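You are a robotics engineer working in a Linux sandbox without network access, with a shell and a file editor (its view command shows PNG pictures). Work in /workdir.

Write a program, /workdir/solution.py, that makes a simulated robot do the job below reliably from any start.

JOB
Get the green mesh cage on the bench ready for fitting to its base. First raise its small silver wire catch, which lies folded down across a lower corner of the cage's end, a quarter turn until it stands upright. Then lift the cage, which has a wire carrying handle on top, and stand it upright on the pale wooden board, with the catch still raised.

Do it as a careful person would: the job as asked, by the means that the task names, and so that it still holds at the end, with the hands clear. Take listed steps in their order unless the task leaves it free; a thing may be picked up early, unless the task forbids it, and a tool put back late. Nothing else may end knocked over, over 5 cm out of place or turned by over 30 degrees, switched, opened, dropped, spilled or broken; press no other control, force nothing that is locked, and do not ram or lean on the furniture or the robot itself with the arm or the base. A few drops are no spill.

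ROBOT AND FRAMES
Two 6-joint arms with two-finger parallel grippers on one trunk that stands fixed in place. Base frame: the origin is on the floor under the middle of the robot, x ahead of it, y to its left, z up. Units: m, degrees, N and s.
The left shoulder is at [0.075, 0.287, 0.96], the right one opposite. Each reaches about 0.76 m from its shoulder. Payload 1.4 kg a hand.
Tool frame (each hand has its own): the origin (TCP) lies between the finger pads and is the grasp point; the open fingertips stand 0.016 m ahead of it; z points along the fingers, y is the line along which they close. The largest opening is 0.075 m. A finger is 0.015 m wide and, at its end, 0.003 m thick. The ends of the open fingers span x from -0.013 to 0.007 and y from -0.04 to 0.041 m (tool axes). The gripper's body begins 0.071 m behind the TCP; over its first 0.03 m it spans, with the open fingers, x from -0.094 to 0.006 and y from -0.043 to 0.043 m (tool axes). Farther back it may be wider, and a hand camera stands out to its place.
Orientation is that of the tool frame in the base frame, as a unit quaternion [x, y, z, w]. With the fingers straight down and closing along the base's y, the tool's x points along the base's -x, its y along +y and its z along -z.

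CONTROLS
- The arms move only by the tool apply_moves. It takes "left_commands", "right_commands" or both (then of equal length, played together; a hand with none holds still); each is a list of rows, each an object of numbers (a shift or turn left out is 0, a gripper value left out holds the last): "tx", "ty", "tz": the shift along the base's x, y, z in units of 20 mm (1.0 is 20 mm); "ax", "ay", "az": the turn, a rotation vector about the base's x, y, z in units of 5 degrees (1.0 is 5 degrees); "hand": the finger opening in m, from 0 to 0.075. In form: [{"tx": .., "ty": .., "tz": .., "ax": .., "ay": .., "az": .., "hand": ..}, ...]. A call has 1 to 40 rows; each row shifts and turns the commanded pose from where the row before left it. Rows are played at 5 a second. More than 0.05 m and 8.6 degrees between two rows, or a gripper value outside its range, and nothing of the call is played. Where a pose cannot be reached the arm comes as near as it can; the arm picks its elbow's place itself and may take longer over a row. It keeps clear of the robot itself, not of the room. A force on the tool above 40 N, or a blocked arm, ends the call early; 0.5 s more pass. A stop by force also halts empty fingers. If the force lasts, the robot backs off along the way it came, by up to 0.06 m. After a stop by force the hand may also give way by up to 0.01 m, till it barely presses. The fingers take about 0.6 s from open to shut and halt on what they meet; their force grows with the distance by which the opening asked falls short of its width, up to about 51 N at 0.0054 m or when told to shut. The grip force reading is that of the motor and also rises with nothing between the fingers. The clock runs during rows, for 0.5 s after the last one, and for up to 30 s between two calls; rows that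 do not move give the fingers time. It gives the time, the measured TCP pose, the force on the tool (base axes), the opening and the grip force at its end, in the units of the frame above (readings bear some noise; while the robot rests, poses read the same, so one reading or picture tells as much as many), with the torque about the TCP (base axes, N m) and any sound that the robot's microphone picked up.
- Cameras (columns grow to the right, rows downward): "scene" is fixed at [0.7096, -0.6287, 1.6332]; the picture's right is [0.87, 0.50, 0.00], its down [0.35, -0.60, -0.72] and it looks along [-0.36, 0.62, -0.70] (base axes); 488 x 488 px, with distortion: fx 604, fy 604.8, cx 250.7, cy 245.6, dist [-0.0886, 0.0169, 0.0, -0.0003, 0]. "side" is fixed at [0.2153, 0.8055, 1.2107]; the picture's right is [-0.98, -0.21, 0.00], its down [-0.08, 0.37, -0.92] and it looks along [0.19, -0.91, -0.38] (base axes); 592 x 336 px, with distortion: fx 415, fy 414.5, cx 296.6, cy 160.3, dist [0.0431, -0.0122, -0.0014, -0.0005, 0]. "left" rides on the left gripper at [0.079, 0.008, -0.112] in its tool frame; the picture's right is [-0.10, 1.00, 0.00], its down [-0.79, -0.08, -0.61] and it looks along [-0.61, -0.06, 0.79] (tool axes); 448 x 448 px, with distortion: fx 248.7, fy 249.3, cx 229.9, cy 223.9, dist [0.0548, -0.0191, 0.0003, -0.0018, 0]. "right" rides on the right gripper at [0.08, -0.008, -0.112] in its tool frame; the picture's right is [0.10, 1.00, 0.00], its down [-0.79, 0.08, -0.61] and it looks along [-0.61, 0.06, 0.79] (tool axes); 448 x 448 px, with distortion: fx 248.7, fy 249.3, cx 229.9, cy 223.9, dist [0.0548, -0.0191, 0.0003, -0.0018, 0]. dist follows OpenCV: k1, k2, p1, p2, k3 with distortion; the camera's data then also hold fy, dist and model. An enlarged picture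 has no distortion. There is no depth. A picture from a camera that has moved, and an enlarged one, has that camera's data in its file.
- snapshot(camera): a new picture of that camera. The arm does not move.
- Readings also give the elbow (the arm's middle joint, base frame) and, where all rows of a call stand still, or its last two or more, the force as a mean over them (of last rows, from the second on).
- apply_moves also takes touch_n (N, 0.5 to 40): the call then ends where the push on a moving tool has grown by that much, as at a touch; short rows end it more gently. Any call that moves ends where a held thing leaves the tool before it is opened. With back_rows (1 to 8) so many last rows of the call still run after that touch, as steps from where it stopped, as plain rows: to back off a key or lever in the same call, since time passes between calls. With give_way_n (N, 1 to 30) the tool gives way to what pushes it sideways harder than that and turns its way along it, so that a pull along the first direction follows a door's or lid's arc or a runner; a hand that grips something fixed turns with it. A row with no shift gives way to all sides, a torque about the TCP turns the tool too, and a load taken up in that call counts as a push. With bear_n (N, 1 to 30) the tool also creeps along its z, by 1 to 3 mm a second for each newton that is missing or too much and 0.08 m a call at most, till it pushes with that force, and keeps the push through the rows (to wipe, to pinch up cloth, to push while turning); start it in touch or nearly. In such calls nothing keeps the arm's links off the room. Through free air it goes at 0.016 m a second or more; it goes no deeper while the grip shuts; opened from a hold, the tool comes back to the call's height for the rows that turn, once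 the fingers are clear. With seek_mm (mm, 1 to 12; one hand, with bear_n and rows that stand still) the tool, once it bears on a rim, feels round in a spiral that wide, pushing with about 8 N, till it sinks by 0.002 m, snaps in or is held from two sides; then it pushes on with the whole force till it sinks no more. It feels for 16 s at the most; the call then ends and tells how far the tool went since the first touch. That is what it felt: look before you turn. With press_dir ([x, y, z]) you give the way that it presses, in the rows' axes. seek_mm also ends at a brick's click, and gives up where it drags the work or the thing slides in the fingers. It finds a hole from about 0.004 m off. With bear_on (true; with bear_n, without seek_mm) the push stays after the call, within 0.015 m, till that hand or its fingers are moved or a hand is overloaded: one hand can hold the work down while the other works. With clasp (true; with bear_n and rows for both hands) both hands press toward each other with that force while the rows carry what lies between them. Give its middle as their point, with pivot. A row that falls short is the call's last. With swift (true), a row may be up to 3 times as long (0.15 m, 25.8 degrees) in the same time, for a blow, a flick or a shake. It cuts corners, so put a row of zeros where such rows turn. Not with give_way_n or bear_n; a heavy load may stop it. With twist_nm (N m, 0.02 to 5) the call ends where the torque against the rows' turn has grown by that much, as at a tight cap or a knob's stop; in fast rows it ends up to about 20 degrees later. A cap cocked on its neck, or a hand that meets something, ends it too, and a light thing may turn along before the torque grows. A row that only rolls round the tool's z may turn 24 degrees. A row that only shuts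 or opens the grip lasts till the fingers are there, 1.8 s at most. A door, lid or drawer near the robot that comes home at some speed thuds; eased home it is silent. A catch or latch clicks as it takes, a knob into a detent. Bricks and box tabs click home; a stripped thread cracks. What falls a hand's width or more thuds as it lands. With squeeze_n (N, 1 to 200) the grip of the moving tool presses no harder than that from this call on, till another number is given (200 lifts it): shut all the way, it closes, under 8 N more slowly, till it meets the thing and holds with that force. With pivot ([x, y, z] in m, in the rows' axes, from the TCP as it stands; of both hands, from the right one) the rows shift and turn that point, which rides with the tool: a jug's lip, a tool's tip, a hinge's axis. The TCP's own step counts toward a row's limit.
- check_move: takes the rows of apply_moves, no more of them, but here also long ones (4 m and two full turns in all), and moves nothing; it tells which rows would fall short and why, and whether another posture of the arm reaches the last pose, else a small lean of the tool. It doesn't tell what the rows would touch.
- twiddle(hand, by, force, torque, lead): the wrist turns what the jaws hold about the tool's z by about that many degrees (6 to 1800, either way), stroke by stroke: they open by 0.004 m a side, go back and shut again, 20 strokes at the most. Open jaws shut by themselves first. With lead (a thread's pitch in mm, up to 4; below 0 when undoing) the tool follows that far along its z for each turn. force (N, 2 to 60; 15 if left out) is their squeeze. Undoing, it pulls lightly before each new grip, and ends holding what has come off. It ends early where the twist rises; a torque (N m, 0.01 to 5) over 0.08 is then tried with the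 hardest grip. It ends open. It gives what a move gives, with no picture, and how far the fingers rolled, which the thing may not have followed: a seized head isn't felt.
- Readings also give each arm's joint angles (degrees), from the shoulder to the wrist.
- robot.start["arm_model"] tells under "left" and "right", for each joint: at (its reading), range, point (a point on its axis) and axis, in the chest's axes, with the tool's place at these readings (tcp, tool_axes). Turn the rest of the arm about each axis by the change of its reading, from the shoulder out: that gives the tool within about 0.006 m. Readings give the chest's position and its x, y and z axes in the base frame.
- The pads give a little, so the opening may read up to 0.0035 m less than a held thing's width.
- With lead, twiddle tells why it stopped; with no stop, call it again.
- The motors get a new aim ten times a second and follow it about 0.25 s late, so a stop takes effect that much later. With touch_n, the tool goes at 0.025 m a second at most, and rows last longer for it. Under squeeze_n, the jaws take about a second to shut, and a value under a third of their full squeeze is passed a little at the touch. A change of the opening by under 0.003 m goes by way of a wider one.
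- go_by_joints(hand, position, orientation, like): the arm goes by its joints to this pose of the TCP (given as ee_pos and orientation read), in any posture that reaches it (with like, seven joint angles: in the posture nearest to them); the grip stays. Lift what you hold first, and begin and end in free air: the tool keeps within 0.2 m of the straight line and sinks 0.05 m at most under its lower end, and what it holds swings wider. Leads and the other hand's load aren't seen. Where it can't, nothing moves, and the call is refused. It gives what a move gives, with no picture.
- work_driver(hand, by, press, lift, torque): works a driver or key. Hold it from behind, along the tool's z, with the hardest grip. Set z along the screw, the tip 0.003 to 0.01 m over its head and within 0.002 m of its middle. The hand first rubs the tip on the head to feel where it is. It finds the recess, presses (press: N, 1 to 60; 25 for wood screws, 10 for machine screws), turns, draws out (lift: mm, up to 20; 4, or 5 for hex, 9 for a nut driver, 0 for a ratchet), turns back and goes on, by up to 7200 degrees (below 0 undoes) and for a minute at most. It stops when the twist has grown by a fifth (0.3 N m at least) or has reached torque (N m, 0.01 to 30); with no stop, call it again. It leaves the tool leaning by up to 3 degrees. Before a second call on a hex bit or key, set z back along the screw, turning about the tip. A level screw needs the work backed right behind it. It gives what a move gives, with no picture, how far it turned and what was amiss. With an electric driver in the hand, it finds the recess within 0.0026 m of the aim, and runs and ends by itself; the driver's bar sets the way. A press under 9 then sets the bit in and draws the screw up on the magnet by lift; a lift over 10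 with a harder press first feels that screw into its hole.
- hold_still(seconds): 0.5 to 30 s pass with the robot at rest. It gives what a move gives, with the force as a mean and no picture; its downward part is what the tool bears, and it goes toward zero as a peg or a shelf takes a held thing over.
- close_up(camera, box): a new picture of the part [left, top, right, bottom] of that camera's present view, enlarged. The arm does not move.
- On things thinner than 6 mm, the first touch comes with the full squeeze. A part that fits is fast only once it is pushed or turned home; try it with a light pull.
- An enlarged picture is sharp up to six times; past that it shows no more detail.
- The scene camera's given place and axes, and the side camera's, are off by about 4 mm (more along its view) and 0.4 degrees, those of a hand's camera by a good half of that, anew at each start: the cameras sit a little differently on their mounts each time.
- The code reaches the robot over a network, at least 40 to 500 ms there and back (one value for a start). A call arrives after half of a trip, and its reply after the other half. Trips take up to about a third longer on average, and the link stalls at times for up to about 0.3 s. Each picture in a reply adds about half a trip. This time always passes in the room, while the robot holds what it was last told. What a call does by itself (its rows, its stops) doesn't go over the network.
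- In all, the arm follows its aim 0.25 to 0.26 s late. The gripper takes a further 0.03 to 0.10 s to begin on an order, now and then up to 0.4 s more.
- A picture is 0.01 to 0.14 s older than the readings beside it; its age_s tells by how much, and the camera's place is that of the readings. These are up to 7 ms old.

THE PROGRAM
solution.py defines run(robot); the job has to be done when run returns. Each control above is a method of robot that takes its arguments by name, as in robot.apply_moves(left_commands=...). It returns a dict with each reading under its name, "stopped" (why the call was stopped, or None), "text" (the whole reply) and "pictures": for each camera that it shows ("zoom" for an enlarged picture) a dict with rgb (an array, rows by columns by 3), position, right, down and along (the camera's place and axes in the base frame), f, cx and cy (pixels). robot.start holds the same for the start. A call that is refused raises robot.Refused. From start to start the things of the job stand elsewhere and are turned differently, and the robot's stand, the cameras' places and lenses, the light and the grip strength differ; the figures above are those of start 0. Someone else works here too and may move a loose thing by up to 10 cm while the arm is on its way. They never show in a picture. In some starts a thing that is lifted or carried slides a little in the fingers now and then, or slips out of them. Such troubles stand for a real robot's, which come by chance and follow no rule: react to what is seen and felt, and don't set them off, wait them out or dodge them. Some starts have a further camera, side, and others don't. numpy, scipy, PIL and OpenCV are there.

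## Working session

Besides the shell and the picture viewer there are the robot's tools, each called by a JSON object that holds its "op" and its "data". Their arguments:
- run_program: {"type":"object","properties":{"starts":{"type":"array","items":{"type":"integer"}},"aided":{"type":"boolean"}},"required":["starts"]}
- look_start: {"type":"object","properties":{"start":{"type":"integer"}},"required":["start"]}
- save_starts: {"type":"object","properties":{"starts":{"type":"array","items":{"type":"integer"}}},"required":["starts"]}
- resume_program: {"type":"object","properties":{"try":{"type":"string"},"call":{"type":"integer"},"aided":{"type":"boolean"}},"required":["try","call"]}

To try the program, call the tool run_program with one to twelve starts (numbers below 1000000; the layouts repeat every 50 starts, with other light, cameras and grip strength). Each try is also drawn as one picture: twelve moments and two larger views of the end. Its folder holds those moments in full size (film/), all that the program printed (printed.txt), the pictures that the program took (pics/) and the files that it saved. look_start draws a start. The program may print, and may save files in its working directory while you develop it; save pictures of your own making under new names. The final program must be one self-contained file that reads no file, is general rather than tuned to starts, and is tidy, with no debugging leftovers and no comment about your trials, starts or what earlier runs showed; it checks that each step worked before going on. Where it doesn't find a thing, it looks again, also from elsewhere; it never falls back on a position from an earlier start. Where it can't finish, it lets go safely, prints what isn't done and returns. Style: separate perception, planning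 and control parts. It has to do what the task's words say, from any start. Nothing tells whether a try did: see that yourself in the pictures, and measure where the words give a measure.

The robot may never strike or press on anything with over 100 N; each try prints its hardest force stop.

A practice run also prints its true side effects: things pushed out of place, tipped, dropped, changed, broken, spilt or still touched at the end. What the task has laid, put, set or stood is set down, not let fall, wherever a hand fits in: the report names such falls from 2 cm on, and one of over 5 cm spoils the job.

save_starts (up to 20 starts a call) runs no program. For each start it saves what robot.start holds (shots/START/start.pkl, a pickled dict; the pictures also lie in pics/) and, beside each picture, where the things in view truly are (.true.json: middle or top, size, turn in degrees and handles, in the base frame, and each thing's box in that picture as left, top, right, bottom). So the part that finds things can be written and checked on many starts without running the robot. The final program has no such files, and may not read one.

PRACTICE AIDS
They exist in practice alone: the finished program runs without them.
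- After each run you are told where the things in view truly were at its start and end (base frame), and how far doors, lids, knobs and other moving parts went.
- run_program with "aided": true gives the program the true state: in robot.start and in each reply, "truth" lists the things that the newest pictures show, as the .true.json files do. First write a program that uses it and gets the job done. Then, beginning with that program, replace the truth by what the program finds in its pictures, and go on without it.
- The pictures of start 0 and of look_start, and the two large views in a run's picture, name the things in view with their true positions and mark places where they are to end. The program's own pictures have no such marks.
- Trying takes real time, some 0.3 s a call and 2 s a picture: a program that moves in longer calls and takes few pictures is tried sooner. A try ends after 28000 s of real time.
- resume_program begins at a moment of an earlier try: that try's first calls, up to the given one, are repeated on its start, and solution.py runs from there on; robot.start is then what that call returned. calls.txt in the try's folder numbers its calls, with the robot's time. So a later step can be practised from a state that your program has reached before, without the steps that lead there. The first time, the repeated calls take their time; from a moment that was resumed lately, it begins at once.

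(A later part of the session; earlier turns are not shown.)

```bash
cd /workdir && cat src/20_perception.py src/26_camera.py
```

```text
# ======================================================================================
# Perception
# ======================================================================================

BINS = 16
FAINTLY_SEEN, SEEN, CLEARLY_SEEN = 0.15, 0.22, 0.36


def direction_bins(along):
    return np.rint(np.arctan2(along[:, 1], along[:, 0]) * BINS / np.pi).astype(int) % BINS


def highest_peaks(scores, apart, count):
    peaks = np.argwhere(scores == ndimage.maximum_filter(scores, apart))
    return peaks[np.argsort(-scores[tuple(peaks.T)])[:count]]


def ridge_maps(image, across, along):
    """For each of BINS line directions, how much each pixel looks like a bright line (-1 to 1)."""
    reach = int(np.ceil(2.5 * along))
    u, v = np.meshgrid(*2 * [np.arange(-reach, reach + 1.0)])
    maps = []
    for angle in np.arange(BINS) * np.pi / BINS:
        a = (u * np.cos(angle) + v * np.sin(angle)) / along
        b = (v * np.cos(angle) - u * np.sin(angle)) / across
        bell = np.exp(-0.5 * (a * a + b * b))
        kernel = (1 - b * b) * bell
        kernel = (kernel - bell * kernel.sum() / bell.sum()) / bell.sum()
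        maps.append(cv2.filter2D(image, -1, kernel.astype(np.float32)))
    maps = np.array(maps)
    level = np.sqrt(cv2.GaussianBlur((maps * maps).mean(0), (0, 0), 3 * along))
    return maps / (np.abs(maps) + level + 0.015)


def edge_maps(image, blur, faint):
    """For each of BINS line directions, how much each pixel looks like a step in colour (0 to 1)."""
    smooth = cv2.GaussianBlur(image, (0, 0), blur)
    du, dv = (cv2.Sobel(smooth, -1, *order) / 8 for order in ((1, 0), (0, 1)))
    uu, uv, vv = ((a * b).sum(-1) for a, b in ((du, du), (du, dv), (dv, dv)))
    level = np.sqrt(cv2.GaussianBlur(uu + vv, (0, 0), 3 * blur)) + faint
    angles = np.arange(BINS, dtype=np.float32) * np.float32(np.pi / BINS)
    across = np.sqrt([np.maximum(uu * s * s - 2 * uv * s * c + vv * c * c, 0)
                      for s, c in zip(np.sin(angles), np.cos(angles))])
    return np.maximum(across - np.roll(across, BINS // 2, 0), 0) / (1.5 * level)


class View:
    """One picture with its camera."""

    def __init__(self, picture):
        self.rgb = np.asarray(picture["rgb"])
        self.height, self.width = self.rgb.shape[:2]
        axes = np.column_stack([picture[key] for key in ("right", "down", "along")])
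        self.camera = pose(Rotation.from_matrix(axes).as_matrix(), picture["position"])
        self.focal = np.array([picture["f"], picture.get("fy", picture["f"])], float)
        self.centre = np.array([picture["cx"], picture["cy"]], float)
        self.distortion = np.array(picture.get("dist", np.zeros(5)), float)
        self.log = np.log(self.rgb.astype(np.float32) + 12)
        self.clear = np.pad(np.ones((self.height - 4, self.width - 4), np.uint8), 2)

    def hide(self, points):
        """Leave out the part of the picture that a convex body with these corners covers."""
        hull = cv2.convexHull(np.rint(self.project(points)).astype(np.int32))
        cv2.fillConvexPoly(self.clear, hull, 0)
        cv2.polylines(self.clear, [hull], True, 0, 4)

    def green(self):
        return ridge_maps(self.log[..., 1] - 2 * self.log[..., 0], 1.0, 2.5) * self.clear

    def silver(self):
        return ridge_maps(1.5 * self.log[..., 2] - 0.5 * self.log[..., 0], 1.8, 3.5) * self.clear

    def edges(self):
        return edge_maps(self.log, 0.8, 0.04) * self.clear

    def plain(self):
        """The picture without its thin lines."""
        return cv2.medianBlur(self.log, 5)

    def broad_edges(self):
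        return edge_maps(self.plain, 1.2, 0.08) * self.clear

    def pixels(self, local):
        """The pixels of points given in the camera's frame."""
        depth = np.maximum(local[..., 2], 0.01)
        x, y = np.clip(local[..., 0] / depth, -1.5, 1.5), np.clip(local[..., 1] / depth, -1.5, 1.5)
        if self.distortion.any():
            k1, k2, p1, p2, k3 = self.distortion
            r2 = np.minimum(x * x + y * y, 2.0)
            radial = 1 + r2 * (k1 + r2 * (k2 + r2 * k3))
            x, y = (x * radial + 2 * p1 * x * y + p2 * (r2 + 2 * x * x),
                    y * radial + 2 * p2 * x * y + p1 * (r2 + 2 * y * y))
        return np.stack([x, y], -1) * self.focal + self.centre

    def project(self, points):
        return self.pixels(apply(inverse(self.camera), points))

    def rays(self, pixels):
        """Unit rays through the pixels, in base axes."""
        matrix = np.array([[self.focal[0], 0, self.centre[0]], [0, self.focal[1], self.centre[1]], Z])
        flat = cv2.undistortPoints(np.asarray(pixels, float).reshape(-1, 1, 2), matrix, self.distortion)
        return unit(np.column_stack([flat[:, 0], np.ones(len(flat))])) @ self.camera[:3, :3].T

    def inside(self, pixels):
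        index = np.clip(np.rint(pixels), 0, [self.width - 1, self.height - 1]).astype(int)
        return self.clear[index[..., 1], index[..., 0]] > 0

    def trace(self, wires, thing):
        """The wires' points in the camera's frame, their pixels, normals, direction bins and weights.

        Wires that are seen end-on, or crowded against their neighbours, count for less."""
        relative = inverse(self.camera) @ thing
        local = apply(relative, wires.points)
        pixels = self.pixels(local)
        along, across = ((self.pixels(local + 0.01 * way @ relative[:3, :3].T) - pixels) / 0.01
                         for way in (PITCH * wires.directions, wires.neighbours))
        normals = unit(np.column_stack([-along[:, 1], along[:, 0]]))
        room = np.where(wires.neighbours.any(1), np.abs((across * normals).sum(1)), np.inf)
        weights = np.minimum(np.linalg.norm(along, axis=1), 25) * np.clip((room - 1.5) / 5, 0.01, 1)
        return local, pixels, normals, direction_bins(along), weights * (local[:, 2] > 0.02) + 1e-9

    def sample(self, maps, bins, pixels):
        """Interpolated map values; pixels has the shape (rows, len(bins), 2)."""
        u = np.clip(pixels[..., 0], 0, self.width - 1)
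        v = np.clip(pixels[..., 1], 0, self.height - 1) + bins * self.height
        return cv2.remap(maps.reshape(-1, self.width), u.astype(np.float32), v.astype(np.float32),
                         cv2.INTER_LINEAR)

    def match(self, maps, wires, thing, shifts=np.zeros((1, 3))):
        """The mean line response along the wires for each shift of the thing in its own axes."""
        local, pixels, _, bins, weights = self.trace(wires, thing)
        weights = weights / max(weights[self.inside(pixels)].sum(), 0.25 * weights.sum())
        moves = (shifts @ (self.camera[:3, :3].T @ thing[:3, :3]).T).astype(np.float32)
        local = local.astype(np.float32)
        return np.concatenate([
            self.sample(maps, bins, self.pixels(local + moves[i:i + 64, None])) @ weights
            for i in range(0, len(moves), 64)])

    def pixel_jacobian(self, local, pixels, normals, about):
        """Pixel motion along the normals per unit turn about a point and per unit shift."""
        slope = np.column_stack([((self.pixels(local + 1e-5 * axis) - pixels) * normals).sum(1)
                                 for axis in np.eye(3)]) / 1e-5
        return np.column_stack([np.cross(local - about, slope), slope])

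    def nudged(self, thing, step, about):
        """The thing after a small turn (radians) about a point and a shift, in camera axes."""
        rotation = Rotation.from_rotvec(step[:3]).as_matrix()
        move = pose(rotation, about - rotation @ about + step[3:])
        return self.camera @ move @ inverse(self.camera) @ thing


def cage_score(view, cage):
    """How much of the picture's lines the cage explains in all, less a charge for each wire."""
    score = 0
    for maps, wires, share in ((view.green, SPARSE_MESH, 1), (view.silver, SILVER, 0.4)):
        _, pixels, _, bins, weights = view.trace(wires, cage)
        score += share * (view.sample(maps, bins, pixels[None])[0] - 0.08 * view.inside(pixels)) @ weights
    return score


def cage_merit(view, cage, guess, doubt, turn_doubt):
    """The score, lessened for straying from the guess."""
    shift, angle = distance(guess, cage)
    return max(cage_score(view, cage), 0) * np.exp(-0.07 * (shift / doubt + angle / turn_doubt))


def polish_cage(view, cage, rounds, wires=MESH):
    """Climb to the pose at which the model's wires lie on the picture's lines."""
    for _ in range(rounds):
        traced = view.trace(wires, cage)
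        seen = view.inside(traced[1])
        if seen.sum() < 100:
            break
        local, pixels, normals, bins, weights = (column[seen] for column in traced)
        before, on, after = view.sample(view.green, bins,
                                        pixels + np.array([-0.7, 0, 0.7])[:, None, None] * normals)
        about = local.mean(0)
        jacobian = view.pixel_jacobian(local, pixels, normals, about)
        sharpness = max(np.average(2 * on - before - after, weights=weights) / 0.49, 0.06)
        weighted = jacobian.T * weights
        step = np.linalg.lstsq(weighted @ jacobian, weighted @ (after - before) / 1.4)[0] / sharpness
        size = np.sqrt(np.average((jacobian @ step) ** 2, weights=weights))
        cage = view.nudged(cage, step * min(1.0, 0.7 / max(size, 1e-9)), about)
        if size < 0.01:
            break
    return cage


def settle_cells(view, cage, reach=3):
    """The mesh repeats itself: try shifts by whole cells and keep the best."""
    cells = np.arange(-reach, reach + 1)
    shifts = PITCH * np.array([s for s in itertools.product(cells, cells, cells)
                               if np.count_nonzero(s) < 2 or np.abs(s).max() < 2])
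    for _ in range(4):
        shift = max(shifts, key=lambda by: cage_score(view, cage @ pose(position=by)))
        if not shift.any():
            break
        cage = polish_cage(view, cage @ pose(position=shift), 8, SPARSE_MESH)
    return cage


def cage_corners(cage, margin=0.0):
    (w, l), top = CAGE_HALF + margin, CAGE_ROOF + margin
    return apply(cage, list(itertools.product((-w, w), (-l, l), (-margin, top))))


def line_up(view, pixels, axes, ticks):
    """How sharply the lines along axes[0] stack up when that axis is turned about the other two."""
    rays = view.rays(pixels)
    along = view.project(view.camera[:3, 3] + rays + 1e-3 * axes[0]) - view.project(view.camera[:3, 3] + rays)
    response = view.green[direction_bins(along), pixels[:, 1], pixels[:, 0]]
    keep = np.nonzero((response > 0.4) & (np.abs(rays @ axes[0]) < 0.95))[0]
    if len(keep) < 50:
        return np.zeros((len(ticks), len(ticks)))
    keep = np.random.default_rng(0).permutation(keep)[:3000]
    a, b, c = (rays[keep] @ axes.T).T.astype(np.float32)
    middle = np.arctan2(c.mean(), b.mean())
    count = int(2 * np.pi * view.focal[0])
    cos, sin = np.cos(ticks).astype(np.float32), np.sin(ticks).astype(np.float32)
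    sharpness = []
    for i in range(len(ticks)):
        a1, c1 = a * cos[i] - c * sin[i], c * cos[i] + a * sin[i]
        around = np.arctan2(c1, b * cos[:, None] - a1 * sin[:, None])
        cell = ((around - middle + np.pi) % (2 * np.pi) * view.focal[0]).astype(int) % count
        cell -= cell.min()
        width = cell.max() + 1
        stack = np.bincount((cell + width * np.arange(len(ticks))[:, None]).ravel(),
                            minlength=width * len(ticks)).reshape(-1, width).astype(np.float32)
        fine, coarse = (cv2.GaussianBlur(stack, (15, 1), sigma) for sigma in (0.7, 2.5))
        sharpness.append(((fine - coarse) ** 2 / (coarse + 2)).sum(1))
    return np.array(sharpness)


def align_axes(view, cage, doubt, count):
    """Turns of the cage about its near side at which its axes agree best with the seen wires."""
    region = np.zeros((view.height, view.width), np.uint8)
    outline = view.project(cage_corners(cage, 0.01)).astype(np.int32)
    cv2.fillConvexPoly(region, cv2.convexHull(outline), 1)
    pixels = np.argwhere(region & (view.green.max(0) > 0.4))[:, ::-1]
    if len(pixels) < 200:
        return []
    ticks = np.arange(-doubt, doubt + 0.1, 0.33)
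    x, y, z = (line_up(view, pixels, np.roll(cage[:3, :3].T, -axis, 0), np.radians(ticks))
               for axis in range(3))
    total = ndimage.gaussian_filter(x[None] + y.T[:, None] + z[:, :, None], 0.7)
    rotations = turn(ticks[highest_peaks(total, 3, count)] @ cage[:3, :3].T)
    middle = cage_corners(cage).mean(0)
    pivot = middle + 0.08 * unit(view.camera[:3, 3] - middle)
    return list(pose(rotations, pivot - rotations @ pivot) @ cage)


def shift_candidates(view, cage, doubt, count):
    """The best places of the cage within doubt of the given one, its turn being known."""
    step = np.clip(1.3 * np.linalg.norm(cage[:3, 3] - view.camera[:3, 3]) / view.focal[0], 8e-4, 2e-3)
    ticks = np.arange(-doubt, doubt + step / 2, step)
    total = 0
    for axis, wires in enumerate(MESH_BY_AXIS):
        grid = np.meshgrid(*[[0.0] if i == axis else ticks for i in range(3)], indexing="ij")
        scores = view.match(view.green, wires, cage, np.stack(grid, -1).reshape(-1, 3))
        total = total + len(wires.points) * scores.reshape(grid[0].shape)
    return [cage @ pose(position=ticks[peak]) for peak in highest_peaks(total, 5, count)]


def best_cage(view, candidates):
    polished = [polish_cage(view, cage, 10, SPARSE_MESH) for cage in candidates]
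    polished.sort(key=lambda cage: -cage_score(view, cage))
    settled = [settle_cells(view, cage) for cage in polished[:2]]
    return polish_cage(view, max(settled, key=lambda cage: cage_score(view, cage)), 12)


def cage_evidence(view, cage):
    """The mean response of the green wires that are in sight."""
    return view.match(view.green, SPARSE_MESH, cage)[0]


def track_cage(view, guess):
    """The cage's pose in this view, given a guess that is off by about half a cell at most."""
    polished = [polish_cage(view, cage, 10, SPARSE_MESH) for cage in shift_candidates(view, guess, 0.009, 6)]
    return polish_cage(view, max(polished, key=lambda cage: cage_merit(view, cage, guess, 0.009, 2)), 12)


def fit_cage(view, guess, doubt, turn_doubt):
    """The cage's pose in this view, given a guess that may be off by doubt and turn_doubt."""
    aligned = align_axes(view, guess, turn_doubt, 5)
    fits = [track_cage(view, guess)]
    for starts in (aligned[:1] + [guess], aligned[1:]):
        if starts and all(cage_evidence(view, fit) < CLEARLY_SEEN for fit in fits[1:]):
            fits.append(best_cage(view, sum((shift_candidates(view, start, doubt, 7) for start in starts), [])))
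            fits.append(best_cage(view, shift_candidates(view, fits[-1], 0.02, 7)))
    return max(fits, key=lambda fit: cage_merit(view, fit, guess, 2 * doubt, 2 * turn_doubt))


def follow_cage(view, guess):
    """The cage's pose where it is expected at the guess, or None.

    Faint evidence is enough to bear the guess out; it takes a clearly better fit to overturn it."""
    cage = track_cage(view, guess)
    evidence = cage_evidence(view, cage)
    if evidence < SEEN + 0.05:
        other = fit_cage(view, guess, 0.02, 7)
        if cage_evidence(view, other) > SEEN and cage_score(view, other) > 1.35 * cage_score(view, cage):
            return other
    shift, angle = distance(guess, cage)
    return cage if evidence > (FAINTLY_SEEN if shift < 0.006 and angle < 2 else SEEN) else None


def face_flap(view, cage, known):
    """Of the fitted cage and the same turned end for end, the one that has the flap where it is."""
    def merit(option):
        return (cage_evidence(view, option) + 0.06 * view.match(view.silver, SILVER, option)[0]
                + sum(0.01 * option[:3, 1] @ former[:3, 1] for former in known))

    turned = best_cage(view, shift_candidates(view, cage @ pose(turn(Z * 180)), 0.006, 2))
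    return max((cage, turned), key=merit)


class Sighting:
    """The cage's pose in one view. Its worth is the evidence times the share that is in sight."""

    def __init__(self, view, cage):
        self.view, self.cage = view, cage
        _, pixels, _, _, weights = view.trace(SPARSE_MESH, cage)
        self.evidence = cage_evidence(view, cage)
        self.worth = self.evidence * np.average(view.inside(pixels), weights=weights)

    def is_sound(self, least_evidence):
        return self.evidence > least_evidence and self.worth > FAINTLY_SEEN


def plan_view(view, image, height, cell):
    """The image as seen from above on the level plane at that height, over the work area."""
    xs, ys = (np.arange(low, high, cell) for low, high in WORK_AREA)
    x, y = np.meshgrid(xs, ys)
    pixels = view.project(np.dstack([x, y, np.full_like(x, height)])).astype(np.float32)
    return cv2.remap(image, pixels[..., 0], pixels[..., 1], cv2.INTER_LINEAR), xs, ys


def spot_cage(view, floor, count=6):
    """Likely level poses of a cage standing anywhere at that height, by the grid of its roof."""
    cell = 0.002
    lines = np.maximum(view.green, 0).max(0)
    lines -= cv2.GaussianBlur(lines, (0, 0), 5)
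    planes = [plan_view(view, lines, floor + z, cell) for z in (CAGE_ROOF, CAGE_FLOOR)]
    _, xs, ys = planes[0]
    u, v = np.meshgrid(*2 * [np.arange(-66, 67) * cell])
    yaws = np.arange(0, 180, 1.5)
    best, best_yaw = np.full(planes[0][0].shape, -np.inf), np.zeros(planes[0][0].shape)
    both = planes[0][0] + 0.5 * planes[1][0]
    for yaw in yaws:
        c, s = np.cos(np.radians(yaw)), np.sin(np.radians(yaw))
        a, b = u * c + v * s, v * c - u * s
        grid = np.cos(2 * np.pi * a / PITCH) + np.cos(2 * np.pi * b / PITCH)
        grid *= (np.abs(a) < CAGE_HALF[0] + PITCH / 2) & (np.abs(b) < CAGE_HALF[1] + PITCH / 2)
        score = cv2.filter2D(both, -1, grid.astype(np.float32), borderType=cv2.BORDER_CONSTANT)
        best_yaw[score > best] = yaw
        best = np.maximum(best, score)
    cages = [level_pose(xs[column], ys[row], floor, best_yaw[row, column] + quarter)
             for row, column in highest_peaks(best, 5, 150) for quarter in (0, 90)]
    return sorted(cages, key=lambda cage: -view.match(view.green, SPARSE_MESH, cage)[0])[:count]


class Camera:
    """A camera at rest that overlooks the bench, with a correction for the error in its pose."""

    def __init__(self, robot, name, arms=()):
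        self.robot, self.name, self.arms = robot, name, arms
        self.correction = pose()
        self.calibrated = False
        self.picture = robot.start["pictures"][name]

    def view(self, picture):
        view = View(picture)
        for arm in self.arms:
            for body in arm.bodies():
                view.hide(body)
        view.camera = self.correction @ view.camera
        return view

    def look(self):
        self.picture = self.robot.snapshot(camera=self.name)["pictures"][self.name]
        return self.view(self.picture)

    def zoom(self, points):
        """An enlarged view that holds as much of these points as the camera sees."""
        whole = self.view(self.picture)
        size = np.array([whole.width, whole.height])
        pixels = np.clip(whole.project(points), 0, size)
        half = (size - 2) / 2 * np.clip((np.ptp(pixels, axis=0) / size).max(), 1 / 6, 1)
        middle = np.clip((pixels.min(0) + pixels.max(0)) / 2, half, size - 1 - half)
        box = [int(value) for value in (*(middle - half), *(middle + half))]
        return self.view(self.robot.close_up(camera=self.name, box=box)["pictures"]["zoom"])

    def sight_cage(self, guess, doubt=0.02, turn_doubt=5):
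        """The best sighting of the cage near the guess, from an enlarged view."""
        view = self.zoom(cage_corners(guess, max(0.02, 0.7 * doubt)))
        return Sighting(view, fit_cage(view, guess, doubt, turn_doubt))

    def find_cage(self, known, thorough):
        """A sound sighting of the cage anywhere in view, or None; known is a list of former poses."""
        whole = self.look()
        guesses = [best_cage(whole, spot_cage(whole, BENCH_Z + BOARD_THICKNESS / 3))] + known
        for doubts, guess in itertools.product([(0.03, 8)] + [(0.06, 22)] * thorough, guesses):
            sighting = self.sight_cage(guess, *doubts)
            if sighting.is_sound(SEEN + 0.08):
                return Sighting(sighting.view, face_flap(sighting.view, sighting.cage, known))
        return None

    def sight_board(self, guesses):
        """The board's pose near one of the guesses, and the evidence for it, from an enlarged view."""
        view = self.zoom(np.vstack([apply(guess, 1.4 * BOARD_CORNERS) for guess in guesses]))
        board = best_board(view, guesses)
        return board, board_evidence(view, board)

    def find_board(self, near, radius):
        """The bare board's pose within radius of a pose, or None."""
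        whole = self.look()
        guess = best_board(whole, [spot for spot in spot_board(whole) if distance(spot, near)[0] < radius]
                           + [at_height(near, BOARD_TOP)])
        board, evidence = self.sight_board([guess])
        return board if max(evidence, board_evidence(whole, board)) > 0.8 else None

    def catch_scores(self, cage):
        """The evidence for each of CATCH_ANGLES, or None if the catch is hidden or behind the mesh."""
        eye = apply(inverse(cage), self.picture["position"])
        if eye[0] < CATCH_PIVOT[0] and eye[1] > CATCH_PIVOT[1]:
            return None
        view = self.zoom(apply(cage, CATCH_PIVOT + 0.04 * Y) + 0.115 * np.vstack([np.eye(3), -np.eye(3)]))
        cage = track_cage(view, cage)
        if cage_evidence(view, cage) < SEEN or not view.inside(view.project(apply(cage, CATCH_PIVOT))):
            return None
        return catch_scores(view, cage)

    def calibrate(self, seen, actual):
        self.correction = actual @ inverse(seen) @ self.correction
        self.calibrated = True

    def level(self, cage, floor):
        """Correct this camera so that the cage, as it sees it, stands level at that height."""
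        eye = self.view(self.picture).camera[:3, 3]
        rotation = turn(unit(np.cross(cage[:3, 2], Z)) * tilt_of(cage))
        levelled = pose(rotation, eye - rotation @ eye) @ cage
        levelled[2, 3] = floor
        self.calibrate(cage, levelled)
        return levelled
```

```bash
cd /workdir && cat src/22_board.py src/24_fingers.py; cat dev/build.sh dev/logwrap.py dev/d.sh dev/s.sh dev/sub.py dev/summ.py dev/t_plan2.py; ls runs | tail -20
```

```text
def board_outline(view, board):
    return Wires(block_edges(BOARD_BLOCK, apply(inverse(board), view.camera[:3, 3])), 0.004)


def spot_board(view, count=6):
    """Likely poses of the board anywhere on the bench, as a pale rectangle of its size."""
    cell, height = 0.004, BOARD_TOP
    plan, xs, ys = plan_view(view, view.log[..., 1], height, cell)
    seen = cv2.erode(plan_view(view, view.clear, height, cell)[0], np.ones((7, 7)))
    plan = cv2.GaussianBlur(cv2.medianBlur(plan, 5), (0, 0), 1)
    slopes = np.array([cv2.Sobel(plan, -1, *order) / 8 * seen for order in ((1, 0), (0, 1))])
    slopes /= np.hypot(*slopes) + 0.06
    u, v = np.meshgrid(*2 * [np.arange(-38, 39) * cell])
    yaws = np.arange(0, 180, 3.0)
    scores = []
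    for yaw in np.radians(yaws):
        a, b = u * np.cos(yaw) + v * np.sin(yaw), v * np.cos(yaw) - u * np.sin(yaw)
        depth = np.minimum(BOARD_HALF[0] - np.abs(a), BOARD_HALF[1] - np.abs(b))
        kernels = np.gradient(np.clip(depth / cell + 0.8, 0, 1).astype(np.float32))[::-1]
        scores.append(sum(cv2.filter2D(slope, -1, kernel, borderType=cv2.BORDER_CONSTANT)
                          for slope, kernel in zip(slopes, kernels)))
    best, best_yaw = np.max(scores, 0), yaws[np.argmax(scores, 0)]
    return [level_pose(xs[column], ys[row], height, best_yaw[row, column])
            for row, column in highest_peaks(best, 11, count)]


def fit_board(view, board, doubt=0.012, turn_doubt=4.0):
    """The pose near the given one at which the board's edges lie on those of the picture."""
    outline = board_outline(view, board)
    for reach, turn_reach, count in ((doubt, turn_doubt, 17), (doubt / 6, turn_doubt / 6, 9)):
        ticks, yaws = np.linspace(-reach, reach, count), np.linspace(-turn_reach, turn_reach, count)
        shifts = np.array(list(itertools.product(ticks, ticks, [0.0])))
        scores = np.array([view.match(view.broad_edges, outline, board @ pose(turn(Z * yaw)), shifts)
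                           for yaw in yaws])
        i, j = np.unravel_index(scores.argmax(), scores.shape)
        board = board @ pose(turn(Z * yaws[i])) @ pose(position=shifts[j])
    return board


def board_evidence(view, board):
    """The share of the rim, of what is in the picture, that is paler inside than outside."""
    (w, l) = BOARD_HALF
    rim = Wires(chain((w, l, 0), (w, -l, 0), (-w, -l, 0), (-w, l, 0), (w, l, 0)), 0.005)
    outward = np.cross(Z, rim.directions)
    drop = BOARD_THICKNESS * (dot(apply(inverse(board), view.camera[:3, 3]) - rim.points, outward) > 0)
    inner = view.project(apply(board, rim.points - 0.005 * outward))
    outer = view.project(apply(board, rim.points + 0.005 * outward - drop[:, None] * Z))
    seen = view.inside(inner) & view.inside(outer)
    inside, outside = view.sample(view.plain[None, ..., 1], 0, np.array([inner, outer]))
    return (seen & (inside - outside > 0.12)).sum() / max(seen.sum(), 0.6 * len(seen))


def best_board(view, guesses):
    """The best fit of the board near any of the guesses."""
    return max((fit_board(view, guess) for guess in guesses),
               key=lambda fit: max(board_evidence(view, fit), 0.7)
               + view.match(view.broad_edges, board_outline(view, fit), fit)[0])


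def covered_board(known, seen):
    """A board that is seen through the cage keeps its known pose unless it has clearly moved."""
    seen = level_pose(*seen[:3, 3], yaw_of(known) + wrap(yaw_of(seen) - yaw_of(known), 180))
    shift, angle = distance(known, seen)
    return seen if shift > 0.012 or angle > 4 else known


CATCH_ANGLES = np.arange(0, 90.1, 2.5)
CATCH_SEEN = 0.31


def catch_scores(view, cage):
    """For each of CATCH_ANGLES, how well the catch's outline lies on edges of the picture."""
    ticks = np.arange(-2, 3) * 0.0003
    play = np.array(list(itertools.product(ticks, ticks, [0.0]))) @ view.camera[:3, :3].T
    scores = []
    for angle in CATCH_ANGLES:
        catch = cage @ pose(turn(Y * angle), CATCH_PIVOT)
        eye = apply(inverse(catch), view.camera[:3, 3])
        scores.append(np.mean([view.match(view.edges, Wires(block_edges(block, eye), 0.001), catch,
                                          play @ catch[:3, :3])
                               for block in (CATCH_STRIP, CATCH_TAB)], 0).max())
    return np.array(scores)


def judge_catch(scores, believed, margin):
    """The catch's angle: the believed one, unless the scores favour another by the margin."""
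    best_near = scores[np.abs(CATCH_ANGLES - np.clip(believed, 0, 90)) <= 5].max()
    return CATCH_ANGLES[scores.argmax()] if scores.max() > best_near + margin else believed


class Mount:
    """Where a hand camera truly sits on its gripper, learnt from the fingers in its pictures."""

    def __init__(self, nominal):
        self.nominal = nominal
        across, along = np.arange(-14, 15) * 0.0005, np.arange(-8, 9) * 0.001
        self.shifts = np.array(list(itertools.product(across, across, along))) @ nominal[:3, :3].T
        self.votes = -0.002 * dot(self.shifts, self.shifts) / 0.003 ** 2

    def learn(self, view, opening):
        tool = view.camera @ inverse(self.nominal)
        self.votes += view.match(view.edges, finger_outline(opening), tool, self.shifts)

    @property
    def pose(self):
        return shifted(self.nominal, -self.shifts[self.votes.argmax()])

    def view(self, picture, tool, opening):
        view = View(picture)
        view.camera = tool @ self.pose
        for part in gripper_parts(opening):
            view.hide(apply(tool, part))
        return view


#!/bin/bash
cd /workdir; (cat src/*.py dev/logwrap.py; echo "$1") > solution.py && python -c "import solution" && rm -f dbg.txt

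# ---- dev only ----
import pickle as _pickle, time as _time
_inner_run = run; np.set_printoptions(suppress=True)
_DROP=()
_dbg = open('dbg.txt','w'); _L=[None]
def _p(*a): print(*a,file=_dbg,flush=True)
def _ps(c): return 'None' if c is None else f'({c[0,3]*1e3:.0f},{c[1,3]*1e3:.0f},{c[2,3]*1e3:.1f} y{yaw_of(c):.1f} t{tilt_of(c):.1f})'
def _tr():
    for n,k,r in _L[0].log[:-4:-1]:
        T={t['name']:t for t in r.get('truth',[])}
        if 'mesh cage' in T:
            c=T['mesh cage']; return f"TRUE {c['handles'][0][:2]} z{c['foot_top_z'][0]} y{c['yaw']} t{c['tilt']} c{T.get('green cage catch',{}).get('now')}"
    return ''
def _wrap(cls,name,after):
    f=getattr(cls,name)
    def g(s,*a,**k):
        pre=dict(getattr(s,'sighted',{}),cage=getattr(s,'cage',None))
        try: r=f(s,*a,**k)
        except Exception as e: _p(f'#{len(_L[0].log)-1}',name,'RAISED',repr(e),_tr()); raise
        _p(f'#{len(_L[0].log)-1}',name,after(s,r,pre,*a,**k)); return r
    setattr(cls,name,g)
def _sight(s,v,pre,arm,*a,**k):
    if v is None: return 'NONE '+_tr()
    c=s.sighted[arm.side]; g=pre.get(arm.side,pre['cage']); t=inverse(c)@arm.tool
    return f"{arm.side[0]} e{cage_evidence(v,c):.2f} d{distance(inverse(g)@arm.tool,t)[0]*1e3:.0f} r{distance(g,c)[1]:.1f} tip{np.round(apply(t,TAB_IN_TOOL)*1e3,1)} o{arm.opening} sl{arm.model.slack(arm.tool):.0f} {_tr()}"
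_wrap(Job,'glimpse',_sight)
_wrap(Job,'survey',lambda s,r,pre:f'cage{_ps(s.cage)} board{_ps(s.board)} angle {s.angle} {_tr()}')
_wrap(Job,'feel_catch',lambda s,r,pre,*a,**k:f'{s.angle:.1f}')
_wrap(Job,'next_stroke',lambda s,r,pre,*a,**k:r and (r.side,r.pinch.skew,r.pinch.pitch,round(r.end)))
_wrap(Job,'tote',lambda s,r,pre,arm,goal,*a,**k:f'goal{_ps(goal)} got{_ps(s.cage)} o{arm.opening} sl{arm.model.slack(arm.tool):.0f} {_tr()}')
_wrap(Job,'watch_board',lambda s,r,pre:_ps(s.board))
_wrap(Job,'carry',lambda s,r,pre,g:f'{_ps(g)} {_tr()}')
_wrap(Job,'poise',lambda s,r,pre,arm,grip,*a:f'{arm.side} z{np.round(grip[:3,2],2)} x{np.round(grip[:3,0],2)}')
_wrap(Camera,'sight_board',lambda s,r,pre,g:f'  {s.name} e{r[1]:.2f} {_ps(r[0])}')
_wrap(Camera,'sight_cage',lambda s,r,pre,g,*a,**k:f'  {s.name} e{r.evidence:.2f} w{r.worth:.2f} d{distance(g,r.cage)[0]*1e3:.0f} r{distance(g,r.cage)[1]:.1f}')
_jc=judge_catch
def judge_catch(x,b,m):
    r=_jc(x,b,m); _p(f'#{len(_L[0].log)-1}','read_catch' if r==b else 'OVERRULE',CATCH_ANGLES[x.argmax()],f'{x.max():.2f} {x[abs(CATCH_ANGLES-CATCH_ANGLES[x.argmax()])>10].max():.2f} {b:.0f}->{r:.0f}',_tr()); return r
class _Log:
    def __init__(s, robot):
        s._r = robot; s.start = dict(robot.start, pictures={k:v for k,v in robot.start['pictures'].items() if k not in _DROP}); s.Refused = robot.Refused; s.log = [('start', {}, robot.start)]
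    def __getattr__(s, name):
        f = getattr(s._r, name)
        def g(**k):
            r = f(**k); s.log.append((name, k, {a: b for a, b in dict(r).items()})); return r
        return g
def run(robot):
    L = _L[0] = _Log(robot)
    try: _inner_run(L)
    finally: _pickle.dump(L.log, open('log.pkl', 'wb')); _p('cpu',_time.process_time())
#!/bin/bash
# d.sh run from to [pattern to drop]
awk -v a=${2:-0} -v b=${3:-9999} '{n=substr($1,2)+0; if(n>=a&&n<=b)print}' /workdir/runs/${1/_/_start}/dbg.txt | grep -v "${4:-sight_cage\|sight_board\|read_catch\|next_stroke}" | sed 's/  */ /g; s/TRUE/T/; s/\(\.[0-9]\)[0-9]\{6,\}/\1/g; s/glimpse/g/' | cut -c1-150
#!/bin/bash
cd /workdir; for r in runs/$1; do echo $r; grep -h "${2:-survey\|RAISED\|NONE\|OVERRULE}" $r/dbg.txt | sed 's/  */ /g; s/\(\.[0-9]\)[0-9]\{6,\}/\1/g; s/TRUE/T/; s/Setback//; s/,815.0 / /; s/ t0.0)/)/g' | cut -c1-150; done
import os; os.chdir('/workdir')
def sub(f,a,b):
    s=open(f).read(); assert s.count(a)==1,(f,a,s.count(a)); open(f,'w').write(s.replace(a,b))
def subdef(f,start,end,new):
    s=open(f).read(); i=s.index(start); j=s.index(end,i+1) if end else len(s); open(f,'w').write(s[:i]+new+s[j:])
exec(open('/workdir/dev/common.py').read())
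for d in sorted(glob.glob('/workdir/runs/'+sys.argv[1])):
    L=pickle.load(open(d+'/log.pkl','rb')); T={}; tilt=0; zmax=0; cs=[]
    for i,(n,k,r) in enumerate(L):
        T.update(things(r))
        if 'mesh cage' in T: tilt=max(tilt,T['mesh cage']['tilt']); zmax=max(zmax,T['mesh cage']['foot_top_z'][0])
        c=T.get('green cage catch',{}).get('now',0)
        if not cs or abs(cs[-1][1]-c)>0.8: cs.append((i,c))
    e=inverse(trueboard(T))@truecage(T)
    print(d.split('/')[-1],'err',np.round(e[:2,3]*1e3),round(wrap(yaw_of(e),180)),'maxtilt',tilt,'zmax',zmax,' '.join(f'{i}:{c:.0f}' for i,c in cs[1:]))
exec(open('/workdir/dev/common.py').read())
print(len(HOLDS), sorted({(round(np.degrees(np.arcsin(h[2,1]))),round(np.degrees(np.arctan2(-h[2,0],-h[2,2])))) for h in HOLDS if h[2,1]>=-1e-6}))
for st in range(20):
    s=shot(st); T=truth(st); c=truecage(T); c[2,3]=.8; b=trueboard(T); M={k:ArmModel(s,k) for k in ('left','right')}; g=free_ground(c,b); out=f'{st} ({c[0,3]:.2f},{c[1,3]:.2f},{yaw_of(c):.0f})'; t=time.time()
    def ps(c): return plan_strokes(M,c,b,0.0,4.5)[1]
    def cs(c,goal): p=plan_carry(M,c,[goal]); return f' -> ({goal[0,3]:.2f},{goal[1,3]:.2f},{yaw_of(goal):.0f}) {p.side[0]} sl{p.slack:.0f} t{180-tilt_of(p.hold):.0f}'
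    if not ps(c):
        goal=plan_staging(M,c,b,g,0.0); out+=cs(c,goal); c=goal
    out+=' '+str([(x.side[0],x.pinch.skew,x.pinch.pitch,round(x.end)) for x in ps(c)]).replace(' ','').replace("'",'')
    for k in range(3):
        goal=plan_delivery(M,c,b,g); out+=cs(c,goal); c=goal
        if min(distance(c,x)[1]+distance(c,x)[0] for x in seats(b))<1e-3: break
    print(out,f'{time.time()-t:.0f}s')
016_start63
016_start65
017_start61
017_start62
017_start64
017_start66
017_start67
017_start69
018_start100
018_start101
018_start102
018_start103
018_start104
018_start105
018_start106
018_start107
018_start108
018_start109
018_start110
018_start69
```

```bash
cd /workdir && dev/d.sh 018_110 0 9999 | head -90; cat /tmp/p0.txt; python dev/t_plan2.py
```

```text
#10 survey cage(386,-99,800.0 y-0.8 t0.0) board(454,157,815.0 y1.8 t0.0) angle 0.0 T [0.381, -0.1] z0.8 y-1.0 t0 c-0.0
#14 g r e0.31 d8 r4.7 tip[ 41.8 -162.5 118.7] o0.0198 sl21 T [0.381, -0.1] z0.8 y-1.0 t0 c-0.0
#14 poise right z[ 0. 0.45 -0.89] x[0. 0.89 0.45]
#16 g r e0.36 d4 r0.1 tip[ 48.1 -158.2 76.5] o0.0198 sl32 T [0.381, -0.1] z0.8 y-1.0 t0 c-0.0
#18 g r e0.39 d4 r0.3 tip[ 45.9 -150.5 28.3] o0.0198 sl41 T [0.381, -0.1] z0.8 y-1.0 t0 c-0.0
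#21 g r e0.38 d1 r0.3 tip[ 41.6 -139.8 27.4] o0.0198 sl39 T [0.381, -0.1] z0.8 y-1.0 t0 c-0.0
#23 g r e0.47 d1 r0.2 tip[ 42.4 -133.7 31. ] o0.0198 sl39 T [0.381, -0.1] z0.8 y-1.0 t0 c-0.0
#25 g r e0.47 d2 r0.4 tip[ 41.6 -133.8 31.3] o0.0012 sl39 T [0.382, -0.1] z0.8 y0.0 t0 c-0.0
#25 feel_catch -0.5
#27 g r e0.33 d4 r3.5 tip[ 44.3 -133.7 41.3] o0.0012 sl18 T [0.374, -0.099] z0.8 y0.0 t4 c23.0
#27 feel_catch 22.4
#32 g r e0.46 d13 r4.8 tip[ -15.3 -166.2 114.1] o0.0201 sl14 T [0.38, -0.1] z0.8 y0.0 t0 c23.0
#32 poise right z[ 0.72 0.45 -0.53] x[-0.37 0.89 0.27]
#34 g r e0.42 d3 r0.3 tip[ 14.9 -160.4 79.3] o0.0201 sl16 T [0.38, -0.1] z0.8 y0.0 t0 c23.0
#36 g r e0.45 d4 r0.7 tip[ 45. -154.9 45.6] o0.0201 sl22 T [0.38, -0.1] z0.8 y0.0 t0 c23.0
#38 g r e0.46 d1 r0.2 tip[ 46.6 -150.9 40.3] o0.0201 sl22 T [0.38, -0.1] z0.8 y0.0 t0 c23.0
#40 g r e0.31 d1 r0.3 tip[ 45.2 -141.7 39.5] o0.0201 sl20 T [0.38, -0.1] z0.8 y0.0 t0 c23.0
#43 g r e0.35 d1 r0.2 tip[ 43.4 -133.4 39.4] o0.0201 sl19 T [0.38, -0.1] z0.8 y0.0 t0 c23.0
#45 g r e0.40 d1 r0.4 tip[ 43. -133.4 37.4] o0.0074 sl19 T [0.38, -0.1] z0.8 y0.0 t0 c16.2
#45 feel_catch 15.9
#46 feel_catch RAISED Setback('the jaws do not hold the catch') T [0.368, -0.103] z0.8 y1.0 t16 c36.6
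#55 OVERRULE 37.5 0.43 0.40 92->38 T [0.383, -0.101] z0.8 y-2.0 t0 c37.6
#57 survey cage(388,-101,800.1 y-2.1 t0.0) board(454,157,815.0 y1.8 t0.0) angle 37.5 T [0.383, -0.101] z0.8 y-2.0 t0 c37.6
#60 g r e0.46 d18 r4.9 tip[ -33.7 -163.3 124.5] o0.0198 sl22 T [0.383, -0.101] z0.8 y-2.0 t0 c37.6
#60 poise right z[ 0.66 0.56 -0.5 ] x[-0.44 0.83 0.34]
#62 g r e0.50 d3 r0.2 tip[ -6.8 -156.9 100.9] o0.0198 sl21 T [0.383, -0.101] z0.8 y-2.0 t0 c37.6
#64 g r e0.46 d3 r0.1 tip[ 23.6 -157.1 75.8] o0.0198 sl23 T [0.383, -0.101] z0.8 y-2.0 t0 c37.6
#66 g r e0.46 d4 r0.3 tip[ 50.7 -151.2 49. ] o0.0198 sl26 T [0.383, -0.101] z0.8 y-2.0 t0 c37.6
#69 g r e0.41 d1 r0.1 tip[ 47.4 -140.3 43.5] o0.0198 sl24 T [0.383, -0.101] z0.8 y-2.0 t0 c37.6
#73 g r e0.38 d2 r0.3 tip[ 45.8 -133.1 44.8] o0.0198 sl24 T [0.383, -0.101] z0.8 y-2.0 t0 c37.6
#75 g r e0.38 d0 r0.2 tip[ 45.8 -133. 44.8] o0.0071 sl24 T [0.383, -0.101] z0.8 y-2.0 t0 c33.0
#75 feel_catch 32.5
#77 g r e0.30 d5 r1.4 tip[ 68.7 -133. 57.6] o0.0071 sl28 T [0.372, -0.102] z0.8 y0.0 t3 c90.0
#77 feel_catch 89.0
#82 g r e0.44 d56 r6.9 tip[ 31.3 -117.6 155.1] o0.0201 sl17 T [0.414, -0.144] z0.8 y-7.0 t0 c90.0
#83 poise RAISED Setback('the cage is not where it was') T [0.441, -0.172] z0.8 y-11.0 t0 c90.0
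#92 survey cage(446,-172,800.4 y-11.6 t0.1) board(454,157,815.0 y1.8 t0.0) angle 88.9 T [0.441, -0.172] z0.8 y-11.0 t0 c90.0
#96 g l e0.47 d15 r2.9 tip[-14.2 100.7 159.7] o0.0239 sl53 T [0.441, -0.172] z0.8 y-11.0 t0 c90.0
#96 poise left z[ 0.37 -0.67 -0.64] x[ 0.33 0.74 -0.58]
#98 g l e0.46 d1 r0.2 tip[-12.1 52.8 152.2] o0.0239 sl45 T [0.441, -0.172] z0.8 y-11.0 t0 c90.0
#100 g l e0.42 d0 r0.3 tip[ -6. 2.6 150.9] o0.0239 sl34 T [0.441, -0.172] z0.8 y-11.0 t0 c90.0
#103 g l e0.44 d2 r0.2 tip[ 1.9 -3.8 133.2] o0.0239 sl32 T [0.441, -0.172] z0.8 y-11.0 t0 c90.0
#106 g l e0.42 d1 r0.2 tip[ 6.6 -5.5 124.1] o0.0239 sl32 T [0.441, -0.172] z0.8 y-11.0 t0 c90.0
#108 g l e0.44 d1 r0.4 tip[ 5.7 -5.5 123.7] o0.0028 sl32 T [0.442, -0.172] z0.8 y-12.0 t0 c90.0
#111 g l e0.43 d0 r0.2 tip[ 5.6 -5.5 123.7] o0.0028 sl26 T [0.439, -0.168] z0.812 y-12.0 t3 c90.0
#112 tote goal(447,-172,836.0 y-11.8 t0.0) got(440,-163,818.5 y-11.9 t2.5) o0.0028 sl26 T [0.439, -0.168] z0.812 y-12.0 t3 c90.0
#114 g l e0.43 d0 r0.1 tip[ 5.6 -5.5 123.7] o0.0028 sl28 T [0.437, -0.165] z0.825 y-12.0 t2 c90.0
#115 tote goal(440,-163,836.0 y-11.9 t0.0) got(439,-161,829.1 y-12.0 t1.4) o0.0028 sl28 T [0.437, -0.165] z0.825 y-12.0 t2 c90.0
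#117 g l e0.44 d0 r0.1 tip[ 5.6 -5.5 123.7] o0.0028 sl56 T [0.438, -0.083] z0.834 y-8.0 t0 c90.0
#118 tote goal(443,-82,831.0 y-8.5 t0.0) got(442,-83,835.4 y-8.0 t0.5) o0.0028 sl56 T [0.438, -0.083] z0.834 y-8.0 t0 c90.0
#120 g l e0.45 d0 r0.0 tip[ 5.6 -5.5 123.7] o0.0028 sl57 T [0.44, -0.005] z0.834 y-5.0 t1 c90.0
#121 tote goal(446,-2,831.0 y-5.1 t0.0) got(445,-6,835.3 y-5.3 t0.8) o0.0028 sl57 T [0.44, -0.005] z0.834 y-5.0 t1 c90.0
#123 g l e0.46 d0 r0.0 tip[ 5.6 -5.5 123.6] o0.0028 sl52 T [0.446, 0.076] z0.832 y-1.0 t1 c90.0
#124 tote goal(450,77,831.0 y-1.6 t0.0) got(452,74,834.5 y-1.4 t1.2) o0.0028 sl52 T [0.446, 0.076] z0.832 y-1.0 t1 c90.0
#126 g l e0.46 d0 r0.0 tip[ 5.6 -5.6 123.7] o0.0028 sl44 T [0.452, 0.153] z0.834 y2.0 t1 c90.0
#127 tote goal(454,157,831.0 y1.8 t0.0) got(457,151,835.7 y2.0 t1.1) o0.0028 sl44 T [0.452, 0.153] z0.834 y2.0 t1 c90.0
#129 watch_board (454,157,815.0 y1.8 t0.0)
#131 g l e0.46 d0 r0.0 tip[ 5.7 -5.6 123.7] o0.0028 sl43 T [0.446, 0.156] z0.828 y2.0 t0 c90.0
#132 tote goal(454,157,828.0 y1.8 t0.0) got(451,156,828.8 y1.5 t0.3) o0.0028 sl43 T [0.446, 0.156] z0.828 y2.0 t0 c90.0
#134 g l e0.46 d0 r0.0 tip[ 5.7 -5.6 123.7] o0.0028 sl43 T [0.447, 0.157] z0.826 y2.0 t0 c90.0
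#135 tote goal(454,157,822.0 y1.8 t0.0) got(452,158,826.5 y1.7 t0.2) o0.0028 sl43 T [0.447, 0.157] z0.826 y2.0 t0 c90.0
#137 g l e0.47 d0 r0.0 tip[ 5.7 -5.6 123.7] o0.0028 sl43 T [0.448, 0.157] z0.815 y2.0 t0 c90.0
#138 tote goal(452,158,813.0 y1.7 t0.0) got(454,157,815.4 y1.8 t0.5) o0.0028 sl43 T [0.448, 0.157] z0.815 y2.0 t0 c90.0
#140 carry (454,157,815.0 y1.8 t0.0) T [0.448, 0.157] z0.815 y2.0 t0 c90.0
#148 survey cage(454,158,814.8 y1.9 t0.2) board(454,157,815.0 y1.8 t0.0) angle 88.9 T [0.448, 0.157] z0.815 y2.0 t0 c90.0
cpu 132.7
98 [(0, -22), (0, -11), (0, 0), (0, 14), (0, 28), (0, 42), (0, 56), (15, -22), (15, -11), (15, 0), (15, 14), (15, 28), (15, 42), (15, 56), (30, -22), (30, -11), (30, 0), (30, 14), (30, 28), (30, 42), (30, 56), (45, -22), (45, -11), (45, 0), (45, 14), (45, 28), (45, 42), (45, 56)]
0 (0.54,-0.09,-77) [(r,0,40,56),(r,-90,40,92)] -> (0.48,0.25,1) r sl17 t67 0s
1 (0.41,-0.12,-9) [(r,0,50,20),(r,-76,63,92)] -> (0.43,0.23,-17) l sl17 t33 0s
2 (0.39,-0.05,3) [(r,0,50,20),(r,-76,63,92)] -> (0.46,0.30,1) l sl24 t20 0s
3 (0.46,-0.11,77) -> (0.51,-0.09,-178) r sl18 t31 [(l,0,40,61),(l,-90,33,92)] -> (0.36,0.18,-171) r sl25 t40 2s
4 (0.38,-0.17,177) [(l,0,40,51),(l,-90,33,92)] -> (0.43,0.10,178) r sl16 t31 0s
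5 (0.53,-0.07,-78) [(r,0,40,56),(r,-90,40,92)] -> (0.45,0.15,-78) r sl16 t44 0s
6 (0.47,0.00,-67) [(r,0,40,56),(r,-90,40,92)] -> (0.44,0.25,8) l sl16 t30 0s
7 (0.51,-0.10,93) -> (0.49,-0.12,-177) r sl17 t42 [(l,0,40,56),(l,-90,33,92)] -> (0.52,0.12,-83) l sl24 t50 1s
8 (0.44,-0.03,-89) -> (0.49,-0.01,-59) r sl17 t31 [(r,0,40,61),(r,-90,40,92)] -> (0.36,0.20,-5) l sl19 t30 1s
9 (0.53,-0.11,-74) [(r,0,40,56),(r,-90,40,92)] -> (0.41,0.15,-30) r sl20 t42 0s
10 (0.38,-0.10,-1) [(r,0,63,20),(r,-76,63,92)] -> (0.45,0.16,2) l sl29 t31 0s
11 (0.46,-0.01,-70) -> (0.46,0.02,-55) r sl18 t28 [(r,0,40,61),(r,-90,40,92)] -> (0.43,0.32,17) l sl18 t26 1s
12 (0.54,-0.09,27) -> (0.56,-0.09,-63) r sl14 t51 [(r,0,40,56),(r,-90,40,92)] -> (0.48,0.14,-90) r sl26 t50 1s
13 (0.47,-0.14,-132) [(r,0,77,41),(l,-76,26,92)] -> (0.54,0.10,-83) r sl19 t50 0s
14 (0.43,-0.14,-106) -> (0.46,-0.09,179) l sl26 t56 [(l,0,40,56),(l,-90,33,92)] -> (0.54,0.16,-85) l sl26 t44 2s
15 (0.48,-0.20,5) -> (0.48,-0.20,-160) r sl5 t14 [(l,0,40,51),(l,-90,26,92)] -> (0.43,0.21,-176) l sl22 t61 2s
16 (0.51,-0.17,-155) [(l,0,40,51),(l,-90,26,92)] -> (0.54,0.10,-77) r sl16 t50 0s
17 (0.53,-0.09,-56) [(r,0,40,56),(r,-90,40,92)] -> (0.52,0.15,-90) l sl29 t47 0s
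18 (0.49,-0.07,-118) [(r,0,85,51),(r,-76,63,92)] -> (0.57,0.17,-99) l sl24 t42 0s
19 (0.42,-0.18,-91) -> (0.45,-0.13,-166) r sl16 t20 [(l,0,40,51),(l,-90,33,92)] -> (0.42,0.14,-74) l sl24 t44 2s
98 [(0, -22), (0, -11), (0, 0), (0, 14), (0, 28), (0, 42), (0, 56), (15, -22), (15, -11), (15, 0), (15, 14), (15, 28), (15, 42), (15, 56), (30, -22), (30, -11), (30, 0), (30, 14), (30, 28), (30, 42), (30, 56), (45, -22), (45, -11), (45, 0), (45, 14), (45, 28), (45, 42), (45, 56)]
0 (0.54,-0.09,-77) [(r,0,40,56),(r,-90,40,92)] -> (0.48,0.25,1) r sl17 t67 0s
1 (0.41,-0.12,-9) [(r,0,50,26),(r,-90,63,92)] -> (0.43,0.23,-17) l sl17 t33 0s
2 (0.39,-0.05,3) -> (0.41,-0.05,-12) r sl16 t14 [(r,0,50,31),(r,-90,63,92)] -> (0.46,0.30,1) l sl20 t20 1s
3 (0.46,-0.11,77) -> (0.51,-0.09,-178) r sl18 t31 [(l,0,40,61),(l,-90,33,92)] -> (0.36,0.18,-171) r sl25 t40 2s
4 (0.38,-0.17,177) [(l,0,40,51),(l,-90,33,92)] -> (0.43,0.10,178) r sl16 t31 0s
5 (0.53,-0.07,-78) [(r,0,40,56),(r,-90,40,92)] -> (0.45,0.15,-78) r sl16 t44 0s
6 (0.47,0.00,-67) [(r,0,40,56),(r,-90,40,92)] -> (0.44,0.25,8) l sl16 t30 0s
7 (0.51,-0.10,93) -> (0.49,-0.12,-177) r sl17 t42 [(l,0,40,56),(l,-90,33,92)] -> (0.52,0.12,-83) l sl24 t50 1s
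8 (0.44,-0.03,-89) -> (0.49,-0.01,-59) r sl17 t31 [(r,0,40,61),(r,-90,40,92)] -> (0.36,0.20,-5) l sl19 t30 1s
9 (0.53,-0.11,-74) [(r,0,40,56),(r,-90,40,92)] -> (0.41,0.15,-30) r sl20 t42 0s
10 (0.38,-0.10,-1) -> (0.43,-0.12,-16) r sl18 t14 [(r,0,50,26),(r,-84,63,92)] -> (0.45,0.16,2) l sl29 t40 2s
11 (0.46,-0.01,-70) -> (0.46,0.02,-55) r sl18 t28 [(r,0,40,61),(r,-90,40,92)] -> (0.43,0.32,17) l sl18 t26 1s
12 (0.54,-0.09,27) -> (0.56,-0.09,-63) r sl14 t51 [(r,0,40,56),(r,-90,40,92)] -> (0.48,0.14,-90) r sl26 t50 1s
13 (0.47,-0.14,-132) [(l,0,40,36),(l,-84,26,92)] -> (0.54,0.10,-83) r sl19 t50 0s
14 (0.43,-0.14,-106) -> (0.46,-0.09,179) l sl26 t56 [(l,0,40,56),(l,-90,33,92)] -> (0.54,0.16,-85) l sl26 t44 3s
15 (0.48,-0.20,5) -> (0.48,-0.20,-160) r sl5 t14 [(l,0,40,51),(l,-90,26,92)] -> (0.43,0.21,-176) l sl22 t61 2s
16 (0.51,-0.17,-155) [(l,0,40,51),(l,-90,26,92)] -> (0.54,0.10,-77) r sl16 t50 0s
17 (0.53,-0.09,-56) [(r,0,40,56),(r,-90,40,92)] -> (0.52,0.15,-90) l sl29 t47 0s
18 (0.49,-0.07,-118) -> (0.51,-0.04,-118) r sl16 t30 [(l,0,40,46),(l,-90,33,92)] -> (0.57,0.17,-99) l sl23 t42 1s
19 (0.42,-0.18,-91) -> (0.45,-0.13,-166) r sl16 t20 [(l,0,40,51),(l,-90,33,92)] -> (0.42,0.14,-74) l sl24 t44 3s
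```

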